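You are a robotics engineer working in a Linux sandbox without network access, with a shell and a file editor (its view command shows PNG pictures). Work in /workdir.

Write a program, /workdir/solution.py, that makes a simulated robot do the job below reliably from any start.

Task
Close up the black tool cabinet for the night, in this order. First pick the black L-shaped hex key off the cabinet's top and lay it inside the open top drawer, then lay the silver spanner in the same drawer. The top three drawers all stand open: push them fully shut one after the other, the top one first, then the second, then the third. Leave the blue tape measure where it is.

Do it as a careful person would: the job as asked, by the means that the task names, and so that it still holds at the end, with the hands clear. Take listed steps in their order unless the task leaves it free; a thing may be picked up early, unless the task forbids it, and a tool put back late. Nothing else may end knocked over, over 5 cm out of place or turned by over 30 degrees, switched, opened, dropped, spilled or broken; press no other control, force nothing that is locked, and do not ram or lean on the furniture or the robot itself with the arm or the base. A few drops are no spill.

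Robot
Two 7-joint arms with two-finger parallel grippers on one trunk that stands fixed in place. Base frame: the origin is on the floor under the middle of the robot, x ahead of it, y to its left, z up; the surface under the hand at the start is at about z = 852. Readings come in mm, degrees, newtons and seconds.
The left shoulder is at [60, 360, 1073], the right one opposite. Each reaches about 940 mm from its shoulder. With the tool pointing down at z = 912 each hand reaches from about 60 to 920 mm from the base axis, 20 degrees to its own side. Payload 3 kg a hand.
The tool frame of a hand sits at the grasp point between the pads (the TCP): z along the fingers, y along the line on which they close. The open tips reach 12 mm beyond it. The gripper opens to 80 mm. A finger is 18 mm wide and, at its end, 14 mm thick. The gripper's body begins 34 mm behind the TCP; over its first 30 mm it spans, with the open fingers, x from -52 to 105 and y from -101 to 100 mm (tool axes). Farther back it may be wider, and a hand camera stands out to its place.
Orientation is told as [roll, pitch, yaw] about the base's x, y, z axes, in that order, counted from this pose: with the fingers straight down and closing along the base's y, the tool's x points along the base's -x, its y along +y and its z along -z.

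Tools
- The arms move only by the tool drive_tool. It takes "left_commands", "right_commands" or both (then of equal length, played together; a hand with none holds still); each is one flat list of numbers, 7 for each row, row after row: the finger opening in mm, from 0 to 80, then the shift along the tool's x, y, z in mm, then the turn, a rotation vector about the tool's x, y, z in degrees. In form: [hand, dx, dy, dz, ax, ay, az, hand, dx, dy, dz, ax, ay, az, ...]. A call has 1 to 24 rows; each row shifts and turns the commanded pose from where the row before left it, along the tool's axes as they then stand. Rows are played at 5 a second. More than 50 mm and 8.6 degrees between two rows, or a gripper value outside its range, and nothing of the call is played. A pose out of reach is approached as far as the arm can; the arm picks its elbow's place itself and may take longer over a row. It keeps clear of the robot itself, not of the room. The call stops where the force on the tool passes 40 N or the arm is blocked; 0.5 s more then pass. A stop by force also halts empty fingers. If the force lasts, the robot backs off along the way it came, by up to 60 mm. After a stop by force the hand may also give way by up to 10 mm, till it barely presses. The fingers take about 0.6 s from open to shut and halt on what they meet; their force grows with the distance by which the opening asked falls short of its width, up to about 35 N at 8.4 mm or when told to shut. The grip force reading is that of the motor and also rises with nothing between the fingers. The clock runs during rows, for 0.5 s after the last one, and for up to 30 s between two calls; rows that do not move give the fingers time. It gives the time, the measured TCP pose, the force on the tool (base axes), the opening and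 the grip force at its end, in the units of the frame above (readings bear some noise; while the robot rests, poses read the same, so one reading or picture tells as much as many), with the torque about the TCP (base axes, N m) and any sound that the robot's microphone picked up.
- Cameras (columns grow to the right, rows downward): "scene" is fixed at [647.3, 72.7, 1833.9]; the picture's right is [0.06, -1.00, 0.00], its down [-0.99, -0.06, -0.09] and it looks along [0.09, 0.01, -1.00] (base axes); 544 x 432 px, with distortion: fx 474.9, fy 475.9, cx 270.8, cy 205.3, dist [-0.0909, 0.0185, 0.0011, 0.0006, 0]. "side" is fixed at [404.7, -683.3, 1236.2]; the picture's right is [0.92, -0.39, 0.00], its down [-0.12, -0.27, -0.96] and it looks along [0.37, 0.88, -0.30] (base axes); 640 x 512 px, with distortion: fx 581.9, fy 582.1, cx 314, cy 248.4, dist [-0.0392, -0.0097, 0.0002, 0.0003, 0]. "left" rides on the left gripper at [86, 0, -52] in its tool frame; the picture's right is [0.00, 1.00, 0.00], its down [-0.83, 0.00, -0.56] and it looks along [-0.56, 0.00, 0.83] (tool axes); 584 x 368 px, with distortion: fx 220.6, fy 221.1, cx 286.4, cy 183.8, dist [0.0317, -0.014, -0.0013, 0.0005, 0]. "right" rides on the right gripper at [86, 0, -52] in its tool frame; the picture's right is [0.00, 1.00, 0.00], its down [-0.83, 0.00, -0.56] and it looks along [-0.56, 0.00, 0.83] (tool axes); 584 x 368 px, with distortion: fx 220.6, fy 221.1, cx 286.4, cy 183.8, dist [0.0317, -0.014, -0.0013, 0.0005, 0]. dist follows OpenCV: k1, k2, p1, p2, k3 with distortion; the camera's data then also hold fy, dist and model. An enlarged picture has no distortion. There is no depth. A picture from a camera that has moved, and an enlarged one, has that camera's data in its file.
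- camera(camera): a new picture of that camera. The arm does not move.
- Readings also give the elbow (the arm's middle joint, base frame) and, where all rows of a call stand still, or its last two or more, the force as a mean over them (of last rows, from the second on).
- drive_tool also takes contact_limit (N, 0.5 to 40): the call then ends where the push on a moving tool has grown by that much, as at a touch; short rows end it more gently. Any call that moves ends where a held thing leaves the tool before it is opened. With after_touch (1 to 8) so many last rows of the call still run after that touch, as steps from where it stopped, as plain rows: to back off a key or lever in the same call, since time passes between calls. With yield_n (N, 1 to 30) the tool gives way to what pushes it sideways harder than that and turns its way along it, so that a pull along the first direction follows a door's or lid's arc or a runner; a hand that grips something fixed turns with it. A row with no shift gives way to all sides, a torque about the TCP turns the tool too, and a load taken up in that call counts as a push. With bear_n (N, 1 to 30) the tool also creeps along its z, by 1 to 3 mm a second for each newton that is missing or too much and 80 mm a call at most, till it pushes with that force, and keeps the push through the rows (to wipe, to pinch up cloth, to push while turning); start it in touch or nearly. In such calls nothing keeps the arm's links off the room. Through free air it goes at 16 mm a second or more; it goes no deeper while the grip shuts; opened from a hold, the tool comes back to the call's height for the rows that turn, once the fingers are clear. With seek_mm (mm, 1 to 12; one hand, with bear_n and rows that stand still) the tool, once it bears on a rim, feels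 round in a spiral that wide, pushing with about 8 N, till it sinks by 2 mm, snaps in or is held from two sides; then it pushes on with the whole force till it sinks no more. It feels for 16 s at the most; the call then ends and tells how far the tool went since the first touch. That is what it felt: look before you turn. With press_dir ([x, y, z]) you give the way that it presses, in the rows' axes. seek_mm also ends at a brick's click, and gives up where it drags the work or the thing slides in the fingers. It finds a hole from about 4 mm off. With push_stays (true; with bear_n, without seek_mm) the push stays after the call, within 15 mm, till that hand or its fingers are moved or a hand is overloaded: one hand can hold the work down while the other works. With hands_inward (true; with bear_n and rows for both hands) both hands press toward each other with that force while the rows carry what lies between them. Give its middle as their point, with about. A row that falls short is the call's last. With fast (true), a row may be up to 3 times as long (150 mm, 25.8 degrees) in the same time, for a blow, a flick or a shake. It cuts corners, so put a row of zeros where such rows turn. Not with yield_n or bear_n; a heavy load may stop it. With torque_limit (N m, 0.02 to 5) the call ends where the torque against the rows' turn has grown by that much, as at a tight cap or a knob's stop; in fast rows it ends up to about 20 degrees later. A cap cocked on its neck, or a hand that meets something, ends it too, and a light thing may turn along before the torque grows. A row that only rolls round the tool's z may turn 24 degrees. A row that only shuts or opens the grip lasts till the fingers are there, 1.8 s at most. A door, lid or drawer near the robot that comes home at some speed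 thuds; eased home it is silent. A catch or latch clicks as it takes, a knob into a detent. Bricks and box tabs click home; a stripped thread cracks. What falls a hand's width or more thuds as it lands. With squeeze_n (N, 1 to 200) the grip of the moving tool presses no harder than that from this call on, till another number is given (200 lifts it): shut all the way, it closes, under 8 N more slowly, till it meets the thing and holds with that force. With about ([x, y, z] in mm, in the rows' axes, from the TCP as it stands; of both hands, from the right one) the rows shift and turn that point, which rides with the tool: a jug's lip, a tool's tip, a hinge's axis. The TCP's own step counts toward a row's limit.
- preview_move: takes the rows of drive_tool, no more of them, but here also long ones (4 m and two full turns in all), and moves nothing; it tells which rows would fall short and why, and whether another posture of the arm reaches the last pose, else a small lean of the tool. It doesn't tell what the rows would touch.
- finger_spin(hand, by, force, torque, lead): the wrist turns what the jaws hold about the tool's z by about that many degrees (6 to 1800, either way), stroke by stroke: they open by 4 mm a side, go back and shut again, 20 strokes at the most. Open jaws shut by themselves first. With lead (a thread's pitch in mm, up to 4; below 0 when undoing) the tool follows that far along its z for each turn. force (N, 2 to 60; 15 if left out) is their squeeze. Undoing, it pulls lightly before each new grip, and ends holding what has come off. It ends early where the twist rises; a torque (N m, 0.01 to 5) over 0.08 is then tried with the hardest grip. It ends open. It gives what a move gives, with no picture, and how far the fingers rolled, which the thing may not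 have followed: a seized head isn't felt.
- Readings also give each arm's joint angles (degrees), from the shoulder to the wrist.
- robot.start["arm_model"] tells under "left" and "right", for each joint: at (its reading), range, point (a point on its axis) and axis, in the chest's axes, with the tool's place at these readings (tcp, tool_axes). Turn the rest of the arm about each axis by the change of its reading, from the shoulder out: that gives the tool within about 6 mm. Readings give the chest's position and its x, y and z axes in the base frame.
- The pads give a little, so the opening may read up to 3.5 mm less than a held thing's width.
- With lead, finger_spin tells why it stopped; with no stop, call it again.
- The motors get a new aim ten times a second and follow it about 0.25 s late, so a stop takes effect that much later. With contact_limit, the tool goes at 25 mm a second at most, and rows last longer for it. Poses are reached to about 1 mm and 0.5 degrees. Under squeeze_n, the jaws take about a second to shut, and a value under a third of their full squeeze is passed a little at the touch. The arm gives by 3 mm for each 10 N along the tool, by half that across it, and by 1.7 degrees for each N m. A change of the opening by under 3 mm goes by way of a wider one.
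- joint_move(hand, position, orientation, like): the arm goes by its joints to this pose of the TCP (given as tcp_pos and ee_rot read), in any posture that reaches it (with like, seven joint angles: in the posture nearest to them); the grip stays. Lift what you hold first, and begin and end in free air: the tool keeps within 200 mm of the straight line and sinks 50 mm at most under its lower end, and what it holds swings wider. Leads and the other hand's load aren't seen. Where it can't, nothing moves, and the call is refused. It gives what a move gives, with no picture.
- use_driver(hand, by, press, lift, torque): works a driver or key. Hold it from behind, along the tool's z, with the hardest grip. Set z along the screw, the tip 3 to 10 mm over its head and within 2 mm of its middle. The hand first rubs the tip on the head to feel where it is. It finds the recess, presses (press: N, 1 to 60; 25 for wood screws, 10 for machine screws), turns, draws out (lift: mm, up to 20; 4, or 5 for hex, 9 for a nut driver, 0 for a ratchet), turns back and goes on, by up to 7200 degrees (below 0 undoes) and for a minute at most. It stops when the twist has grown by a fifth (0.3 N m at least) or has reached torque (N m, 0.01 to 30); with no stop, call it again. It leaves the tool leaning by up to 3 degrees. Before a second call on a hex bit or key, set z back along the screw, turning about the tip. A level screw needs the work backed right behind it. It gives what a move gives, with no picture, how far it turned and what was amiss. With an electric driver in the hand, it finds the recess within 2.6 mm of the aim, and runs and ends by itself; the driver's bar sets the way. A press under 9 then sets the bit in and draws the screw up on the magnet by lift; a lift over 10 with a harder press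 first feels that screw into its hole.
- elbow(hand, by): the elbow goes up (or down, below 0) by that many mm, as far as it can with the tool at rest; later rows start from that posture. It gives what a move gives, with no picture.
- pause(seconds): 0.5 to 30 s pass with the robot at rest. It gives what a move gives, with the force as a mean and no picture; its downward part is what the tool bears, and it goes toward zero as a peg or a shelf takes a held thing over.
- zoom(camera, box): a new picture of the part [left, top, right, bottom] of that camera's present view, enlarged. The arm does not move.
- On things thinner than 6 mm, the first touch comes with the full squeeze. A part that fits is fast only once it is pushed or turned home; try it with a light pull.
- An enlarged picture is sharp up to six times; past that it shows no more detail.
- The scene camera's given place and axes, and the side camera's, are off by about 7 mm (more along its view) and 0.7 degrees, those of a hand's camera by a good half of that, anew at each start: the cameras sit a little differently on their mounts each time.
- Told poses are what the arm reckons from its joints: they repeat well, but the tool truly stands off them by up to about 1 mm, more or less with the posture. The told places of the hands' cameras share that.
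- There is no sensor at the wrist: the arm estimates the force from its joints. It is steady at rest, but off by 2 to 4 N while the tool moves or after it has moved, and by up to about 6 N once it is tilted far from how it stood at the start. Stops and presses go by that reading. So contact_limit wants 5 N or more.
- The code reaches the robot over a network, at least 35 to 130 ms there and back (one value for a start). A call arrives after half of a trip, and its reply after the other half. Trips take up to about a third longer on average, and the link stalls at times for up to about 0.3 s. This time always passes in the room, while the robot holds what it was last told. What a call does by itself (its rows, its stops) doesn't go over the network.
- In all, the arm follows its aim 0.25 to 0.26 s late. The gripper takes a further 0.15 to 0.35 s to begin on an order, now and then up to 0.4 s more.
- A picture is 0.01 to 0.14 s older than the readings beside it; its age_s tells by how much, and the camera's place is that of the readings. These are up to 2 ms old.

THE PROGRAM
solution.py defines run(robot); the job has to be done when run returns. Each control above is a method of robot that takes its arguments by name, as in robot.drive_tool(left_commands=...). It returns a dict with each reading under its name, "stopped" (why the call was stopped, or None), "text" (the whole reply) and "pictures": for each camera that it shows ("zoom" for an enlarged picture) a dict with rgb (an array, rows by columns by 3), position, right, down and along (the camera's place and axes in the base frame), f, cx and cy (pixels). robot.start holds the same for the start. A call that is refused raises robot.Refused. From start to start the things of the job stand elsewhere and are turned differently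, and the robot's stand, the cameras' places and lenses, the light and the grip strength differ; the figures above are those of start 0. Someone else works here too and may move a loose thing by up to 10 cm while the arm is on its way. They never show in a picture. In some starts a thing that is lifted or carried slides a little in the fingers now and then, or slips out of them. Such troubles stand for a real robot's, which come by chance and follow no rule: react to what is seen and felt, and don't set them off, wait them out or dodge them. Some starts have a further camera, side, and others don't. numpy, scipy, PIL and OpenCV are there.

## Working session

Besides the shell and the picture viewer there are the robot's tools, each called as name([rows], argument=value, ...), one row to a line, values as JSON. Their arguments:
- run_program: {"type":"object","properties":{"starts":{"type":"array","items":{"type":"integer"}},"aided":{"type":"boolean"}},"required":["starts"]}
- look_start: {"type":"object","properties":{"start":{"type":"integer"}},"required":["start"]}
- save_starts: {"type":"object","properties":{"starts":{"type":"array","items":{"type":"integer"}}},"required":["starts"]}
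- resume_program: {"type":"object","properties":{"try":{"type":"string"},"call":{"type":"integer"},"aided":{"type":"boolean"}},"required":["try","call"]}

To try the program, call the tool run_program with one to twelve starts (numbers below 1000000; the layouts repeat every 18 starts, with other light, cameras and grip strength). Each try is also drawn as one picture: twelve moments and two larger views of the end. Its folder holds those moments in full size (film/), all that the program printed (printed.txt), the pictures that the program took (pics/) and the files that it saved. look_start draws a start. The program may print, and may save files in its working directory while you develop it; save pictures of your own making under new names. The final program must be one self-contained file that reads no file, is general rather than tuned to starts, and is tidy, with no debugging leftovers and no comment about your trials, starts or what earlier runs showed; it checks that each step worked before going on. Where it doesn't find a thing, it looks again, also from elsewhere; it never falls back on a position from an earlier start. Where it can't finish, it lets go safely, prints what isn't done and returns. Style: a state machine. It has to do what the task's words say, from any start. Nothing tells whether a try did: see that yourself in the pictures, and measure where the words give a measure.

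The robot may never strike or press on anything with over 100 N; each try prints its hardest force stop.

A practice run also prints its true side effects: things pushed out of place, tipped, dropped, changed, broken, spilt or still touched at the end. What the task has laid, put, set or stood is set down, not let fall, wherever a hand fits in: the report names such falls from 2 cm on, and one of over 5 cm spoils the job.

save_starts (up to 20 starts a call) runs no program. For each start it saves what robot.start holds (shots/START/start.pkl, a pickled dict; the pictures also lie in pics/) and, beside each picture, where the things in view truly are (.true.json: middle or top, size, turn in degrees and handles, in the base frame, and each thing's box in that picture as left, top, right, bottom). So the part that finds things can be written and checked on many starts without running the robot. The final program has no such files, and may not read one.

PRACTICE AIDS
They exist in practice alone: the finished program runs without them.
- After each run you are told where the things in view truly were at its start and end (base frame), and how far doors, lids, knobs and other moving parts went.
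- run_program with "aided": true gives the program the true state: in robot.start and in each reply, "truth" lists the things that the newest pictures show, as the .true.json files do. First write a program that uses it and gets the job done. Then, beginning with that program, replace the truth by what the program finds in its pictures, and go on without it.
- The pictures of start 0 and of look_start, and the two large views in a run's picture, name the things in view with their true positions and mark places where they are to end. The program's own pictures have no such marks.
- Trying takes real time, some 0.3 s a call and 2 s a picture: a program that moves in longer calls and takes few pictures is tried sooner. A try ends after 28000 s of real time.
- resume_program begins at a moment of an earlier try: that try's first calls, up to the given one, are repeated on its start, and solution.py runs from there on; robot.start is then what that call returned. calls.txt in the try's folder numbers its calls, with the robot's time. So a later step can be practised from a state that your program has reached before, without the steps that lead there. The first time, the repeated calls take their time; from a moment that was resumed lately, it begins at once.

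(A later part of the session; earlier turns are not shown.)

run_program(starts=[2,3,4,5,6,57,0,13], aided=true)

```text
start 2: the program ran to its end; ended at 364 s after 231 calls; force stops 0; side effects: none; picture: runs/017_start2/film.png
truly, at the start (base frame, mm): large hex key middle [743.0, 147.0, 965.0], turned -59.0 degrees; top tool cabinet drawer inside top [681.0, -100.0, 852.0], turned -90.0 degrees; spanner middle [916.0, -33.0, 964.0], turned 9.0 degrees; top tool cabinet drawer middle [591.0, -100.0, 872.0], slid to 220.0 (shut 0.0, open 375.0)
truly, at the end (base frame, mm): large hex key middle [837.0, 77.0, 857.0], turned -16.0 degrees; spanner middle [827.0, -71.0, 856.0], turned 47.0 degrees; top tool cabinet drawer middle [811.0, -100.0, 872.0], slid to -0.0 (shut 0.0, open 375.0); second tool cabinet drawer middle [811.0, -100.0, 779.0], slid to -0.0 (shut 0.0, open 375.0); third tool cabinet drawer middle [811.0, -100.0, 685.0], slid to -0.0 (shut 0.0, open 375.0)
truly, parts that move: top tool cabinet drawer slides from 0 (shut) to 375 (open) mm: 220 at the start, -0 to 220 on the way, -0 at the end; second tool cabinet drawer slides from 0 (shut) to 375 (open) mm: 100 at the start, -0 to 100 on the way, -0 at the end; third tool cabinet drawer slides from 0 (shut) to 375 (open) mm: 100 at the start, -0 to 100 on the way, -0 at the end
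The three drawers are shut. The hex key and the spanner are laid in the top one.
LOCA SURV SEEK APPR AIM PINC CARR RECO APPR AIM PINC CARR LAY CONF APPR AIM SLID AIM APPR AIM PINC CARR RECO APPR AIM PINC CARR LAY CONF SHUT SHUT SHUT INSP

start 3: the program ran to its end; ended at 920 s after 607 calls; force stops 0; side effects: none; picture: runs/017_start3/film.png
truly, at the start (base frame, mm): large hex key middle [918.0, 264.0, 965.0], turned 133.0 degrees; top tool cabinet drawer inside top [781.0, 0.0, 852.0], turned -90.0 degrees; spanner middle [857.0, -38.0, 964.0], turned 112.0 degrees; top tool cabinet drawer middle [691.0, 0.0, 872.0], slid to 220.0 (shut 0.0, open 375.0); second tool cabinet drawer middle [811.0, 0.0, 779.0], slid to 100.0 (shut 0.0, open 375.0); third tool cabinet drawer middle [811.0, 0.0, 685.0], slid to 100.0 (shut 0.0, open 375.0)
truly, at the end (base frame, mm): large hex key middle [922.0, 103.0, 857.0], turned 162.0 degrees; spanner middle [970.0, -119.0, 856.0], turned 59.0 degrees; top tool cabinet drawer middle [911.0, 0.0, 872.0], slid to -0.0 (shut 0.0, open 375.0); second tool cabinet drawer middle [911.0, 0.0, 779.0], slid to -0.0 (shut 0.0, open 375.0); third tool cabinet drawer middle [911.0, 0.0, 685.0], slid to -0.0 (shut 0.0, open 375.0)
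truly, parts that move: top tool cabinet drawer slides from 0 (shut) to 375 (open) mm: 220 at the start, -0 to 358.8 on the way, -0 at the end; second tool cabinet drawer slides from 0 (shut) to 375 (open) mm: 100 at the start, -0 to 100 on the way, -0 at the end; third tool cabinet drawer slides from 0 (shut) to 375 (open) mm: 100 at the start, -0 to 100 on the way, -0 at the end
The three drawers are shut. The hex key and the spanner are laid in the top one.
LOCA SURV SEEK APPR AIM SLID AIM APPR AIM PINC CARR RECO APPR AIM PINC CARR LAY CONF APPR AIM SLID AIM APPR AIM SLID AIM APPR AIM PINC CARR RECO APPR WIDE SEEK SEEK WIDE SEEK SEEK APPR AIM SEEK SEEK APPR AIM SEEK SEEK APPR AIM PINC AIM SEEK APPR AIM AIM SEEK SEEK APPR AIM PINC AIM PINC CARR LAY CONF SHUT SHUT SHUT INSP

start 4: the program ran to its end; ended at 338 s after 219 calls; force stops 0; side effects: none; picture: runs/017_start4/film.png
truly, at the start (base frame, mm): large hex key middle [770.0, 107.0, 965.0], turned 108.0 degrees; top tool cabinet drawer inside top [681.0, 0.0, 852.0], turned -90.0 degrees; spanner middle [876.0, -46.0, 964.0], turned -33.0 degrees; top tool cabinet drawer middle [591.0, 0.0, 872.0], slid to 220.0 (shut 0.0, open 375.0); tape measure middle [901.0, 50.0, 993.0], turned 180.0 degrees
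truly, at the end (base frame, mm): large hex key middle [820.0, 60.0, 857.0], turned 168.0 degrees; spanner middle [802.0, -39.0, 856.0], turned -23.0 degrees; top tool cabinet drawer middle [811.0, 0.0, 872.0], slid to -0.0 (shut 0.0, open 375.0); second tool cabinet drawer middle [811.0, 0.0, 779.0], slid to -0.0 (shut 0.0, open 375.0); third tool cabinet drawer middle [811.0, 0.0, 685.0], slid to -0.0 (shut 0.0, open 375.0)
truly, parts that move: top tool cabinet drawer slides from 0 (shut) to 375 (open) mm: 220 at the start, -0 to 220 on the way, -0 at the end; second tool cabinet drawer slides from 0 (shut) to 375 (open) mm: 100 at the start, -0 to 100 on the way, -0 at the end; third tool cabinet drawer slides from 0 (shut) to 375 (open) mm: 100 at the start, -0 to 100 on the way, -0 at the end
The three drawers are shut. The hex key and the spanner are laid in the top one.
LOCA SURV SEEK APPR AIM PINC CARR RECO APPR AIM PINC CARR LAY CONF APPR AIM SLID AIM APPR AIM PINC CARR RECO APPR AIM PINC CARR LAY CONF SHUT SHUT SHUT INSP

start 5: the program ran to its end; ended at 477 s after 294 calls; force stops 0; side effects: none; picture: runs/017_start5/film.png
truly, at the start (base frame, mm): large hex key middle [687.0, -612.0, 965.0], turned 178.0 degrees; top tool cabinet drawer inside top [482.0, -482.0, 852.0], turned -135.0 degrees; spanner middle [400.0, -608.0, 964.0], turned -129.0 degrees; top tool cabinet drawer middle [418.0, -418.0, 872.0], slid to 220.0 (shut 0.0, open 375.0); second tool cabinet drawer middle [503.0, -503.0, 779.0], slid to 100.0 (shut 0.0, open 375.0); third tool cabinet drawer middle [503.0, -503.0, 685.0], slid to 100.0 (shut 0.0, open 375.0); tape measure middle [596.0, -720.0, 993.0], turned 135.0 degrees
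truly, at the end (base frame, mm): large hex key middle [678.0, -478.0, 857.0], turned 146.0 degrees; spanner middle [571.0, -552.0, 856.0], turned 164.0 degrees; top tool cabinet drawer middle [574.0, -574.0, 872.0], slid to -0.0 (shut 0.0, open 375.0); second tool cabinet drawer middle [574.0, -574.0, 779.0], slid to -0.0 (shut 0.0, open 375.0); third tool cabinet drawer middle [574.0, -574.0, 685.0], slid to -0.0 (shut 0.0, open 375.0); tape measure middle [596.0, -720.0, 993.0], turned 135.0 degrees
truly, parts that move: top tool cabinet drawer slides from 0 (shut) to 375 (open) mm: 220 at the start, -0 to 220 on the way, -0 at the end; second tool cabinet drawer slides from 0 (shut) to 375 (open) mm: 100 at the start, -0 to 100 on the way, -0 at the end; third tool cabinet drawer slides from 0 (shut) to 375 (open) mm: 100 at the start, -0 to 100 on the way, -0 at the end
The three drawers are shut. The hex key and the spanner are laid in the top one.
LOCA SURV SEEK APPR AIM PINC CARR RECO APPR AIM PINC CARR LAY CONF APPR AIM PINC CARR RECO APPR AIM SLID AIM APPR AIM SLID AIM APPR AIM SLID AIM APPR AIM SLID AIM APPR AIM SLID AIM APPR AIM SLID AIM APPR AIM PINC CARR LAY CONF SHUT SHUT SHUT INSP

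start 6: the program ran to its end; ended at 613 s after 354 calls; force stops 0; side effects: none; picture: runs/017_start6/film.png
truly, at the start (base frame, mm): large hex key middle [628.0, 460.0, 965.0], turned -156.0 degrees; top tool cabinet drawer inside top [623.0, 340.0, 852.0], turned -45.0 degrees; spanner middle [801.0, 405.0, 964.0], turned 12.0 degrees; top tool cabinet drawer middle [559.0, 277.0, 872.0], slid to 220.0 (shut 0.0, open 375.0); second tool cabinet drawer middle [644.0, 362.0, 779.0], slid to 100.0 (shut 0.0, open 375.0); third tool cabinet drawer middle [644.0, 362.0, 685.0], slid to 100.0 (shut 0.0, open 375.0)
truly, at the end (base frame, mm): large hex key middle [746.0, 425.0, 857.0], turned 8.0 degrees; spanner middle [792.0, 340.0, 856.0], turned 2.0 degrees; top tool cabinet drawer middle [715.0, 432.0, 872.0], slid to 0.0 (shut 0.0, open 375.0); second tool cabinet drawer middle [715.0, 432.0, 779.0], slid to -0.0 (shut 0.0, open 375.0); third tool cabinet drawer middle [715.0, 432.0, 685.0], slid to -0.0 (shut 0.0, open 375.0); tool clamp switch middle [407.0, -888.0, 1093.0], turned to 0.0 degrees (shut 0.0, open 100.0); press main switch middle [407.0, -888.0, 975.0], turned to 90.0 degrees (shut 0.0, open 90.0); back gauge switch middle [331.0, -963.0, 1093.0], turned to 0.0 degrees (shut 0.0, open 90.0)
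truly, parts that move: top tool cabinet drawer slides from 0 (shut) to 375 (open) mm: 220 at the start, -0 to 220.2 on the way, 0 at the end; second tool cabinet drawer slides from 0 (shut) to 375 (open) mm: 100 at the start, -0 to 100 on the way, -0 at the end; third tool cabinet drawer slides from 0 (shut) to 375 (open) mm: 100 at the start, -0 to 100 on the way, -0 at the end; tool clamp switch turns from 0 (shut) to 100 (open) degrees: 0 at the start, 0 to 0 on the way, 0 at the end; press main switch turns from 0 (shut) to 90 (open) degrees: 90 at the start, 90 to 90 on the way, 90 at the end; back gauge switch turns from 0 (shut) to 90 (open) degrees: 0 at the start, 0 to 0 on the way, 0 at the end
The three drawers are shut. The hex key and the spanner are laid in the top one.
LOCA SURV SEEK APPR AIM PINC CARR RECO APPR AIM PINC CARR RECO APPR AIM PINC CARR RECO APPR AIM PINC CARR LAY CONF APPR AIM PINC CARR RECO APPR AIM SLID AIM APPR AIM SLID AIM APPR AIM SLID AIM APPR AIM SLID AIM APPR AIM SLID AIM APPR AIM PINC CARR LAY CONF SHUT SHUT SHUT INSP

start 57: the program ran to its end; ended at 473 s after 287 calls; force stops 1, the hardest at 40 N; side effects: none; picture: runs/017_start57/film.png
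truly, at the start (base frame, mm): large hex key middle [918.0, 264.0, 965.0], turned 133.0 degrees; top tool cabinet drawer inside top [781.0, 0.0, 852.0], turned -90.0 degrees; spanner middle [857.0, -38.0, 964.0], turned 112.0 degrees; top tool cabinet drawer middle [691.0, 0.0, 872.0], slid to 220.0 (shut 0.0, open 375.0); second tool cabinet drawer middle [811.0, 0.0, 779.0], slid to 100.0 (shut 0.0, open 375.0)
truly, at the end (base frame, mm): large hex key middle [929.0, 101.0, 857.0], turned 162.0 degrees; spanner middle [906.0, -160.0, 856.0], turned 145.0 degrees; top tool cabinet drawer middle [911.0, 0.0, 872.0], slid to -0.0 (shut 0.0, open 375.0); second tool cabinet drawer middle [911.0, 0.0, 779.0], slid to -0.0 (shut 0.0, open 375.0); third tool cabinet drawer middle [911.0, 0.0, 685.0], slid to -0.0 (shut 0.0, open 375.0)
truly, parts that move: top tool cabinet drawer slides from 0 (shut) to 375 (open) mm: 220 at the start, -0 to 220 on the way, -0 at the end; second tool cabinet drawer slides from 0 (shut) to 375 (open) mm: 100 at the start, -0 to 100 on the way, -0 at the end; third tool cabinet drawer slides from 0 (shut) to 375 (open) mm: 100 at the start, -0 to 100 on the way, -0 at the end
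The three drawers are shut. The hex key and the spanner are laid in the top one.
LOCA SURV SEEK APPR AIM SLID AIM APPR AIM SLID AIM APPR AIM PINC CARR RECO APPR AIM PINC CARR LAY CONF APPR AIM SLID AIM APPR AIM SLID AIM APPR AIM SLID AIM APPR AIM PINC CARR RECO APPR AIM PINC CARR LAY CONF SHUT SHUT SHUT INSP

start 0: the program ran to its end; ended at 388 s after 242 calls; force stops 0; side effects: hex key was dropped, not set down; large hex key was let fall 10 cm into its place; picture: runs/017_start0/film.png
truly, at the start (base frame, mm): large hex key middle [691.0, 276.0, 965.0], turned -129.0 degrees; top tool cabinet drawer inside top [764.0, 57.0, 852.0], turned -45.0 degrees; spanner middle [897.0, 154.0, 964.0], turned 87.0 degrees; top tool cabinet drawer middle [701.0, -6.0, 872.0], slid to 220.0 (shut 0.0, open 375.0); second tool cabinet drawer middle [786.0, 79.0, 779.0], slid to 100.0 (shut 0.0, open 375.0); third tool cabinet drawer middle [786.0, 79.0, 685.0], slid to 100.0 (shut 0.0, open 375.0); tape measure middle [803.0, 371.0, 993.0], turned -135.0 degrees
truly, at the end (base frame, mm): large hex key middle [606.0, 98.0, 857.0], turned -123.0 degrees; top tool cabinet drawer inside top [764.0, 57.0, 852.0], turned -45.0 degrees; spanner middle [994.0, 157.0, 964.0], turned 89.0 degrees; top tool cabinet drawer middle [701.0, -6.0, 872.0], slid to 220.0 (shut 0.0, open 375.0); second tool cabinet drawer middle [786.0, 79.0, 779.0], slid to 100.0 (shut 0.0, open 375.0); third tool cabinet drawer middle [786.0, 79.0, 685.0], slid to 100.0 (shut 0.0, open 375.0); lid middle [286.0, 753.0, 1186.0], turned -45.0 degrees; hand cleaner tub middle [286.0, 753.0, 1142.0], turned -45.0 degrees
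truly, parts that move: top tool cabinet drawer slides from 0 (shut) to 375 (open) mm: 220 at the start, 220 to 220 on the way, 220 at the end; second tool cabinet drawer slides from 0 (shut) to 375 (open) mm: 100 at the start, 100 to 100 on the way, 100 at the end; third tool cabinet drawer slides from 0 (shut) to 375 (open) mm: 100 at the start, 100 to 100 on the way, 100 at the end; fourth tool cabinet drawer slides from 0 (shut) to 375 (open) mm: 0 at the start, 0 to 0 on the way, 0 at the end
Not done: the spanner isn't laid in the drawer; the top drawer isn't shut; the second drawer isn't shut; the third drawer isn't shut.
LOCA SURV SEEK APPR AIM PINC CARR RECO APPR AIM PINC CARR LAY CONF APPR AIM SLID AIM APPR SEEK APPR SEEK APPR SEEK APPR SEEK APPR SEEK APPR SEEK APPR SEEK APPR SEEK APPR SEEK APPR SEEK APPR SEEK APPR SEEK APPR SEEK APPR SEEK APPR GIVE

start 13: the program ran to its end; ended at 519 s after 323 calls; force stops 1, the hardest at 40 N; side effects: none; picture: runs/017_start13/film.png
truly, at the start (base frame, mm): large hex key middle [953.0, 199.0, 965.0], turned 18.0 degrees; top tool cabinet drawer inside top [681.0, 50.0, 852.0], turned -90.0 degrees; spanner middle [789.0, -111.0, 964.0], turned -168.0 degrees; top tool cabinet drawer middle [591.0, 50.0, 872.0], slid to 220.0 (shut 0.0, open 375.0); second tool cabinet drawer middle [711.0, 50.0, 779.0], slid to 100.0 (shut 0.0, open 375.0); tape measure middle [930.0, -39.0, 993.0], turned 180.0 degrees
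truly, at the end (base frame, mm): large hex key middle [859.0, 80.0, 857.0], turned -78.0 degrees; spanner middle [838.0, -66.0, 856.0], turned 120.0 degrees; top tool cabinet drawer middle [811.0, 50.0, 872.0], slid to -0.0 (shut 0.0, open 375.0); second tool cabinet drawer middle [811.0, 50.0, 779.0], slid to -0.0 (shut 0.0, open 375.0); third tool cabinet drawer middle [811.0, 50.0, 685.0], slid to -0.0 (shut 0.0, open 375.0)
truly, parts that move: top tool cabinet drawer slides from 0 (shut) to 375 (open) mm: 220 at the start, -0 to 296.7 on the way, -0 at the end; second tool cabinet drawer slides from 0 (shut) to 375 (open) mm: 100 at the start, -0 to 100 on the way, -0 at the end; third tool cabinet drawer slides from 0 (shut) to 375 (open) mm: 100 at the start, -0 to 100 on the way, -0 at the end
The three drawers are shut. The hex key and the spanner are laid in the top one.
LOCA SURV SEEK APPR AIM SLID AIM APPR AIM PINC CARR RECO APPR AIM PINC CARR RECO APPR WIDE SEEK APPR AIM SLID AIM APPR AIM PINC CARR LAY CONF APPR AIM PINC CARR RECO APPR AIM SLID AIM APPR AIM PINC CARR LAY CONF SHUT SHUT SHUT INSP
```

```bash
cd /workdir/dev; sed -n 1,175p ../runs/017_start0/log.txt | cut -c1-200
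```

```text
== LOCATE t0 call0
  SEARCH 4.2
  #1 t3 l J p[-94.2 384.6 1199.8 -44.9 -0.1] F[-1 -0 0] g80.1 q[-12 -33 19 130 11 82 3] dq[-1 -0 0 0 0 0 -0]  
  #2 t5 l J p[-60.9 474.5 1203.2 -44.9 -0.2] F[-1 1 -0] g80.1 q[-44 -48 30 135 22 89 -23] dq[1 0 -1 0 -1 -0 1]  
  #4 t8 r J p[-378.4 -69.5 1194.9 -52.6 0.2] F[1 1 0] g80.1 q[11 -9 1 111 0 79 20] dq[-1 0 1 -0 0 0 -0]  
  #5 t9 r J p[-492.8 -86.9 1197.7 -59.8 -0.0] F[1 -0 1] g80.1 q[2 -23 -0 124 0 79 17] dq[0 -0 -0 0 0 -0 -0]  
  #6 t10 r J p[-607.4 -105.2 1200.3 -67.6 -0.1] F[2 0 -0] g80.1 q[-12 -34 -0 132 0 82 11] dq[-0 -0 -0 0 0 -0 -0]  
  #7 t12 r J p[-721.9 -123.5 1202.8 -74.9 0.1] F[1 2 0] g80.1 q[-29 -40 -1 136 -0 84 0] dq[1 0 -1 -0 -0 0 0]  
  #9 pic0 camera scene
  SEARCH 4.6
  OPENING 0 222.0
  CAB [10.4 3.1 -0.2 1.0] doubt [8.3 8.2 0.6 3.0] [49] [0.0 0.0 1.6 -0.0 0.1 -0.0]
== SURVEY t13 call9
  #10 t16 l J p[-25.5 392.7 1168.6 -71.5 -0.1] F[-1 0 -0] g80.1 q[-40 -34 36 130 19 79 -40] dq[3 1 -2 0 -2 -1 2]  
  #11 t17 l J p[2.4 316.3 1134.3 -98.4 0.0] F[-1 1 -2] g80.1 q[-41 -17 44 122 13 71 -56] dq[0 0 -0 -0 -0 0 -0]  
  #12 t20 l J p[30.0 239.5 1100.0 -125.2 -0.1] F[-2 2 0] g80.1 q[-4 3 15 111 -1 67 -70] dq[-15 0 15 -0 -1 0 0]  
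  #14 pic1 camera left
  CAB [-0.0 3.5 -0.1 -0.2] doubt [3.6 4.5 0.3 1.7] [15, 19] [-1.7 0.9 4.0 -0.1 -0.2 -0.2]
== SEEK t21 call14
  #15 t23 l J p[12.8 315.8 1134.7 -98.2 -0.3] F[-0 -2 -1] g80.1 q[-41 -17 44 122 13 71 -56] dq[0 0 -0 -0 0 0 0]  
  #16 t24 l J p[-14.6 392.2 1169.1 -71.5 -0.4] F[-0 -0 -1] g80.1 q[-41 -34 36 130 20 79 -40] dq[3 1 -2 0 -1 -1 1]  
  #17 t25 l J p[-42.1 468.8 1203.1 -44.8 0.1] F[-1 -1 -0] g80.1 q[-43 -48 29 135 21 89 -23] dq[2 1 -1 0 -1 -0 1]  
  #19 pic2 zoom scene
  FIND tape measure s1.5 [250 194] 180 z960 err[1.4 -1.9] -0.1
  FIND spanner s4.0 [164 -26] 42 z960 err[1.7 2.4] -0.1
  FIND hex key s2.0 [154 227] 186 z960 err[-1.6 -0.4] -0.3
== APPROACH t26 call19
  PLAN pick left [120 224 972 6 0] sw30.0 open35.0 cost14 -> [-70 160 864 12 0] n3 0.8s
  #20 t30 l J p[12.4 386.7 1159.0 -27.9 0.2] F[-0 2 -1] g80.1 q[-45 -30 39 128 18 77 3] dq[3 1 -2 -0 -2 -0 2]  
  #21 t32 l J p[66.1 305.5 1115.7 -11.4 0.0] F[-1 1 0] g80.1 q[3 -4 1 117 0 68 38] dq[-1 -0 1 -0 -0 0 -0]  
  #22 t34 l J p[119.8 223.3 1070.8 5.9 -0.0] F[-1 1 -1] g80.1 q[47 20 -47 99 16 68 46] dq[-2 -1 3 -0 -1 -0 1]  
== AIM t35 call23
  #24 pic3 camera left
  CAB [-0.4 1.2 -0.2 -0.5] doubt [1.3 0.9 0.2 1.6] [26, 13] [-1.8 0.6 4.4 -0.2 -0.2 -0.2]
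  FIND tape measure s1.5 [251 194] 180 z960 err[-0.1 0.9] -0.2
  FIND spanner s0.8 [211 87] 270 z960 err[106.7 51.4] -132.2
  FIND hex key s3.5 [150 228] 186 z960 err[2.7 0.7] -0.4
  PLAN pick left [116 225 972 6 0] sw30.0 open35.0 cost14 -> [-70 160 864 12 0] n3 1.4s
  #26 t39 l 3 p[119.7 226.1 1070.8 6.0 -0.0] F[-2 1 -1] g34.9 q[47 20 -47 99 16 68 46]   
  #27 t42 l 9 p[115.8 224.3 996.2 5.7 0.1] F[-1 -0 0] g34.9 q[45 24 -44 105 20 58 44]   
  #29 pic4 camera left
  HAS_LEFT False hex key s3.5 [150 228] 186 z960 err[2.7 0.7] -0.4
== PINCH t43 call29
  #30 t44 l 5 p[115.8 224.2 976.0 5.7 0.0] F[0 0 1] g34.9 q[44 26 -43 106 21 56 43]   
  #31 t47 l 15 p[116.0 224.0 972.5 5.7 0.0] F[-0 0 1] g35.0 q[44 26 -42 106 21 56 43]  stopped in row 9 (left hand): CONTACT 
  TOUCH 0.5 F[-0.5 0.5 0.6]
  #33 t50 l 3 p[116.0 224.3 972.6 6.1 0.1] F[-1 0 -0] g8.0 q[44 26 -43 106 21 56 43]   
== CARRY t51 call34
  #35 t52 l 4 p[115.5 224.1 1003.9 5.6 -0.3] F[-0 -1 -1] g8.0 q[45 23 -44 105 18 59 44]   
  #36 t54 l J p[23.3 191.7 1004.1 8.7 -0.0] F[-1 1 -2] g8.0 q[15 13 -0 112 0 55 68] dq[0 0 -0 -0 0 0 -0]  
  #37 t56 l J p[-70.1 159.7 1004.4 11.9 -0.2] F[0 0 -1] g8.0 q[65 15 -44 114 12 56 72] dq[-2 -1 2 -0 -1 0 1]  
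  DROP at [-71.8 153.5] yaw -168
  #39 t59 l 3 p[-70.0 159.8 1004.4 11.9 0.2] F[-1 1 -1] g23.0 q[65 15 -44 114 13 55 72]   ['heard: thud']
  #41 t62 l 3 p[-70.0 159.8 1004.3 11.9 0.2] F[-0 0 -0] g0.0 q[65 15 -44 114 13 55 72]   
== RECOVER t63 call42
  #43 t64 l 3 p[-70.0 159.8 1004.3 11.9 0.2] F[-1 0 0] g30.9 q[65 15 -44 114 13 55 72]   
  #44 t67 l 9 p[-70.4 159.8 1103.2 12.0 -0.2] F[-1 -1 -1] g30.9 q[66 8 -44 106 6 68 76]   
  #45 t69 l 3 p[-70.3 159.7 1103.0 12.0 -0.2] F[-1 -1 -2] g80.1 q[66 8 -44 106 6 68 76]   
  #47 pic5 camera left
  FIND hex key s3.3 [-33 163] 193 z852 err[-0.7 -0.0] -0.1
== APPROACH t70 call47
  PLAN pick right [-66 155 864 13 0] sw0.0 open35.0 cost9 -> [-70 160 864 12 0] n3 0.9s
  #48 t73 l J p[-61.1 263.1 1136.4 -7.0 0.1] F[-1 -0 -0] g80.1 q[19 -11 0 121 0 70 56] dq[-0 0 -0 -0 0 0 -0]  
  #49 t76 l J p[-51.8 367.7 1169.6 -25.9 -0.2] F[-0 0 0] g80.1 q[-34 -34 36 130 20 79 12] dq[2 1 -2 0 -1 -1 1]  
  #50 t77 l J p[-42.9 470.4 1202.5 -44.8 -0.3] F[-1 0 -1] g80.1 q[-44 -48 30 135 22 89 -23] dq[1 0 -1 0 -0 -1 1]  
  #52 t80 r J p[-611.6 -88.3 1168.2 -62.3 0.4] F[-0 -1 0] g80.1 q[-13 -40 -0 141 -0 79 4] dq[0 0 -0 -0 -0 0 0]  
  #53 t82 r J p[-519.8 -47.7 1133.6 -49.5 0.4] F[-0 1 1] g80.1 q[2 -34 0 142 0 73 7] dq[0 0 0 -0 -0 0 -0]  
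  #54 t83 r J p[-429.6 -7.0 1100.2 -37.0 0.2] F[-0 1 -0] g80.1 q[14 -24 1 139 0 65 7] dq[-1 -0 1 -0 0 0 -0]  
  #55 t84 r J p[-338.8 33.5 1065.3 -24.5 0.3] F[-1 0 -1] g80.1 q[24 -11 1 132 0 59 4] dq[-1 0 1 -0 -0 0 0]  
  #56 t85 r J p[-247.7 74.6 1031.5 -12.0 0.3] F[-0 0 1] g80.1 q[28 4 4 119 -1 57 -0] dq[-4 0 4 -0 -1 0 1]  
  #57 t86 r J p[-157.0 114.2 997.0 0.4 0.0] F[-1 -1 -1] g80.1 q[36 20 2 103 -1 57 -8] dq[-2 0 2 0 -1 0 1]  
  #58 t88 r J p[-66.9 155.2 962.4 13.3 -0.1] F[-1 -0 -0] g80.1 q[40 38 1 80 -1 63 -16] dq[-1 -0 1 0 -1 -0 0]  
== AIM t89 call59
  #60 pic6 camera right
  CAB [-0.4 1.2 -0.2 -0.5] doubt [1.3 0.9 0.2 1.6] [13, 26] [1.6 1.5 7.0 0.0 -0.1 -0.2]
  FIND hex key s4.1 [-34 163] 194 z852 err[0.3 -0.2] 0.3
  PLAN pick right [-67 155 864 14 0] sw0.0 open35.0 cost8 -> [-70 160 864 12 0] n3 0.3s
  #62 t91 r 3 p[-66.8 154.9 962.9 13.2 -0.2] F[-0 -0 -0] g35.4 q[40 38 1 80 -1 62 -16]   
  #63 t94 r 9 p[-67.6 155.5 887.5 13.2 0.2] F[1 1 0] g35.4 q[40 43 1 82 -1 55 -16]   
  #65 pic7 camera right
  HAS_LEFT False hex key s4.1 [-34 163] 194 z852 err[0.3 -0.2] 0.3
== PINCH t95 call65
  #66 t96 r 4 p[-67.5 155.1 868.2 13.7 -0.2] F[-1 1 0] g35.4 q[40 45 2 82 -1 53 -17]   
  #67 t99 r 15 p[-67.4 155.0 864.6 13.7 -0.2] F[0 2 2] g35.2 q[40 45 2 82 -1 52 -16]  stopped in row 9 (right hand): CONTACT 
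  TOUCH 0.6 F[-0.2 1.3 1.4]
  #69 t102 r 3 p[-67.5 154.7 864.6 13.7 0.1] F[-0 1 1] g8.0 q[40 45 2 82 -2 53 -16]   
== CARRY t103 call70
  #71 t104 r 4 p[-67.5 154.9 896.3 13.7 0.1] F[1 0 -2] g8.0 q[40 42 2 82 -2 56 -16]   
  #72 t105 r J p[-70.6 159.5 895.7 12.2 0.1] F[-0 -1 -2] g8.0 q[40 42 2 83 -1 55 -14] dq[-1 -0 2 0 -1 0 1]  
== LAY t106 call73
  #74 t108 r 6 p[-70.0 159.6 869.2 11.8 -0.1] F[0 1 -1] g8.0 q[40 44 2 83 -1 53 -14]   
  #75 t111 r 17 p[-69.9 159.7 864.5 11.8 -0.0] F[-0 1 1] g8.0 q[40 44 2 83 -1 52 -14]  stopped in row 10 (right hand): CONTACT 
  TOUCH 0.5 F[-0.6 0.7 0.4]
  #77 t112 r 1 p[-70.7 160.4 865.5 11.8 -0.1] F[-0 1 -1] g8.0 q[40 44 2 84 -1 52 -14]   
  #78 t114 r 3 p[-70.7 160.4 865.5 12.3 -0.1] F[0 0 -0] g30.9 q[40 44 2 84 -1 52 -15]   
  #79 t117 r 11 p[-70.6 160.9 996.3 12.3 -0.1] F[1 -1 -0] g30.9 q[40 35 3 79 -2 66 -15]   
  #80 t119 r 3 p[-70.5 160.4 996.5 12.3 0.2] F[1 -0 0] g80.1 q[40 35 2 78 -2 66 -14]   
== CONFIRM t120 call81
  #82 pic8 camera right
  FIND hex key s4.6 [-37 168] 193 z852 err[0.2 0.3] 0.5
== APPROACH t120 call82
  PLAN SLIDE left [165 -27 984 -228 30] sw15.0 open0.0 cost38 -> [125 67 984 -228 30] n1 2.9s
  #83 t124 r J p[-161.7 118.7 1025.8 0.2 0.1] F[0 0 -0] g80.1 q[37 17 0 102 0 61 -8] dq[-0 -0 0 0 0 -0 -0]  
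  #84 t126 r J p[-252.0 77.8 1055.1 -12.6 0.2] F[1 1 0] g80.1 q[34 2 -2 119 0 60 -0] dq[2 -0 -2 0 0 -0 -0]  
  #85 t128 r J p[-340.3 36.9 1085.4 -24.9 0.1] F[-2 1 -0] g80.1 q[25 -12 0 130 0 62 5] dq[-0 0 0 -0 -0 0 0]  
  #86 t129 r J p[-431.6 -5.1 1114.0 -37.6 0.3] F[1 1 -0] g80.1 q[15 -25 0 138 0 68 8] dq[-0 0 0 -0 0 0 -0]  
  #87 t130 r J p[-521.9 -45.8 1143.7 -49.9 0.0] F[1 0 -0] g80.1 q[2 -35 0 142 0 74 7] dq[-0 -0 0 0 0 -0 -0]  
  #88 t131 r J p[-611.6 -87.4 1173.8 -62.2 -0.1] F[2 1 -1] g80.1 q[-13 -40 -0 141 -0 80 4] dq[0 -0 -0 0 -0 -0 0]  
  #89 t132 r J p[-701.8 -128.1 1203.0 -74.9 -0.1] F[1 1 -1] g80.1 q[-29 -40 -1 136 -0 84 0] dq[1 -0 -1 0 -0 -0 0]  
  #91 t135 l J p[-12.5 391.4 1182.1 -75.5 4.8] F[-1 1 -0] g80.1 q[-48 -33 42 124 19 86 -44] dq[-2 -1 2 -0 1 1 -1]  
  #92 t137 l J p[18.1 313.2 1159.3 -105.8 9.8] F[-1 1 -0] g80.1 q[10 -7 1 113 -8 81 -49] dq[-1 0 0 0 0 -0 0]  
  #93 t139 l J p[48.3 236.0 1137.8 -136.5 14.9] F[-1 2 1] g80.1 q[12 5 3 102 -15 77 -73] dq[-4 -0 4 0 -0 -0 0]  
  #94 t140 l J p[79.1 156.8 1116.6 -166.9 20.0] F[-1 1 -0] g80.1 q[18 16 -2 94 -20 67 -98] dq[-2 0 3 -0 -1 0 0]  
  #95 t142 l J p[109.8 79.1 1095.0 -197.6 24.8] F[0 1 1] g80.1 q[21 25 -5 86 -19 52 -127] dq[-0 0 0 -0 0 0 -0]  
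  #96 t143 l J p[140.0 1.0 1073.3 -228.0 29.8] F[-1 2 0] g80.1 q[26 39 -16 73 5 40 -170] dq[-2 -0 3 -0 -3 0 1]  
== AIM t144 call97
  #98 pic9 camera left
  CAB [0.3 0.9 -0.1 -0.4] doubt [0.9 0.8 0.2 1.5] [26, 3] [-2.1 0.6 4.3 -0.1 -0.1 -0.3]
  FIND tape measure s1.1 [252 188] 156 z960 err[-1.9 6.7] -24.1
  FIND spanner s4.4 [163 -26] 41 z960 err[-0.8 -0.1] -0.7
  PLAN SLIDE left [165 -28 984 -229 30] sw15.0 open0.0 cost38 -> [125 67 984 -229 30] n1 2.2s
  #100 t149 l 3 p[139.1 1.0 1073.1 -228.1 29.8] F[-1 2 2] g0.0 q[26 39 -16 73 5 40 -170]   
  #101 t152 l 9 p[164.8 -27.9 1007.8 -228.6 30.3] F[-1 2 1] g0.0 q[22 52 -13 60 6 39 -170]   
== SLIDE t153 call102
  #103 t154 l 4 p[165.0 -27.8 988.1 -228.6 30.0] F[-0 2 1] g0.0 q[22 53 -12 61 6 37 -170]   
  #104 t158 l 15 p[164.0 -27.2 976.6 -228.6 29.9] F[-1 1 2] g0.0 q[22 54 -12 62 5 36 -170]   
  TOUCH -7.0 F[-1.8 1.3 1.5]
  #106 t161 l 9 p[139.9 1.4 1065.8 -228.6 30.0] F[-0 1 0] g0.0 q[25 39 -15 74 5 39 -170]   
  #107 t163 l 3 p[139.9 1.4 1065.8 -228.6 30.0] F[-1 1 1] g79.7 q[25 39 -15 74 5 39 -170]   
== AIM t164 call108
  #109 pic10 camera left
  CAB [0.5 0.7 -0.0 -0.4] doubt [0.8 0.7 0.1 1.5] [26, 3] [-2.1 0.6 4.4 -0.1 -0.1 -0.3]
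  FIND tape measure s1.1 [238 152] 230 z960 err[13.1 42.6] 50.0
  FIND spanner s4.9 [233 -93] 45 z960 err[-1.4 0.1] 1.0
== APPROACH t164 call109
  PLAN None
== SEEK t164 call109
  #110 t168 l J p[109.2 79.7 1088.6 -198.1 25.0] F[-0 1 -0] g79.7 q[21 25 -6 87 -19 50 -127] dq[0 -0 -0 0 0 -0 -0]  
  #111 t170 l J p[78.8 157.9 1111.3 -167.4 20.1] F[-1 -0 0] g79.7 q[22 15 -6 95 -20 65 -99] dq[1 -0 -1 0 0 -0 -0]  
  #112 t171 l J p[48.3 236.8 1134.6 -136.7 15.0] F[-1 -0 0] g79.7 q[22 5 -8 103 -14 76 -73] dq[6 -0 -6 0 1 -0 -0]  
  #113 t173 l J p[18.5 315.4 1157.1 -106.0 9.8] F[-0 1 -1] g79.7 q[9 -8 1 114 -7 80 -49] dq[-1 -0 1 0 0 -0 -0]  
  #114 t175 l J p[-11.8 392.6 1180.2 -75.6 5.1] F[-0 0 0] g79.7 q[-48 -33 43 124 18 86 -44] dq[-3 -1 2 -0 1 1 -1]  
  #115 t176 l J p[-42.0 471.5 1202.7 -44.8 -0.1] F[-1 1 0] g79.7 q[-44 -48 30 135 22 89 -23] dq[1 0 -1 0 -1 -0 1]  
  #117 pic11 zoom scene
  FIND tape measure s1.5 [250 194] 180 z960 err[1.0 0.6] -0.0
  FIND spanner s4.1 [234 -92] 45 z960 err[0.4 0.7] 1.1
== APPROACH t178 call117
  PLAN None
== SEEK t178 call117
  #118 t182 l J p[0.9 401.1 1184.4 -79.0 8.5] F[-1 1 -0] g79.7 q[-49 -30 43 122 14 88 -47] dq[0 0 -0 -0 -0 0 -0]  
  #119 t184 l J p[43.9 331.0 1166.0 -112.3 16.8] F[-0 1 1] g79.7 q[6 -5 3 110 -14 85 -55] dq[-2 0 2 0 0 -0 -0]  
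  #120 t185 l J p[87.1 260.0 1148.2 -146.3 25.6] F[0 2 1] g79.7 q[8 4 5 104 -27 75 -80] dq[-6 0 6 -0 -1 1 0]  
  #121 t187 l J p[130.5 189.8 1129.5 -180.1 34.0] F[-0 1 1] g79.7 q[17 10 -5 104 -36 52 -104] dq[-1 -0 1 0 -0 0 0]  
  #123 pic12 camera left
  CAB [0.5 0.9 -0.1 -0.2] doubt [0.7 0.6 0.1 1.4] [20, 9] [-2.0 0.6 4.5 -0.2 -0.1 -0.3]
  FIND tape measure s1.4 [250 192] 176 z960 err[0.8 2.1] -4.1
  FIND spanner s0.9 [292 -9] 243 z960 err[95.3 19.0] -160.6
  FIND None
  FIND None
  #124 t190 l J p[129.7 95.1 1129.7 -202.6 33.9] F[-0 1 1] g79.7 q[20 20 -6 93 -26 42 -128] dq[-2 -0 2 0 -1 0 0]  
  #125 t192 l J p[130.3 -0.4 1129.8 -225.0 34.0] F[0 2 -0] g79.7 q[28 35 -17 73 1 40 -164] dq[-2 -0 3 -0 -3 -0 1]  
  #127 pic13 camera left
  CAB [0.6 1.0 -0.1 -0.2] doubt [0.6 0.6 0.1 1.2] [26, 13] [-2.0 0.7 4.5 -0.2 -0.0 -0.3]
  FIND tape measure s1.4 [250 194] 182 z960 err[0.7 0.6] 1.9
  FIND spanner s4.6 [234 -92] 45 z960 err[-0.5 0.3] 0.9
== APPROACH t193 call127
  PLAN None
== SEEK t193 call127
  #128 t197 l J p[101.4 78.4 1142.0 -195.0 28.7] F[-0 -0 -0] g79.7 q[24 23 -7 84 -22 55 -123] dq[1 -0 -1 0 -0 -0 0]  
  #129 t198 l J p[71.9 157.1 1154.5 -165.1 22.7] F[-1 1 0] g79.7 q[22 14 -4 90 -22 72 -96] dq[0 -0 0 0 -0 -0 -0]  
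  #130 t200 l J p[43.7 235.9 1166.3 -134.9 17.1] F[-1 0 -1] g79.7 q[22 5 -6 98 -16 82 -71] dq[5 -0 -5 0 0 -0 -0]  
  #131 t201 l J p[14.4 314.1 1178.7 -104.9 11.4] F[-1 1 -0] g79.7 q[11 -7 0 110 -8 85 -47] dq[0 0 -0 -0 0 0 0]  
  #132 t204 l J p[-14.2 392.6 1191.3 -74.8 5.7] F[-1 1 0] g79.7 q[-48 -33 42 123 18 88 -43] dq[-2 -1 1 -0 1 0 -1]  
  #133 t205 l J p[-42.9 471.2 1202.7 -44.7 0.1] F[-2 0 -0] g79.7 q[-44 -48 30 135 22 89 -23] dq[1 0 -1 0 -1 -0 1]  
  #135 pic14 zoom scene
```

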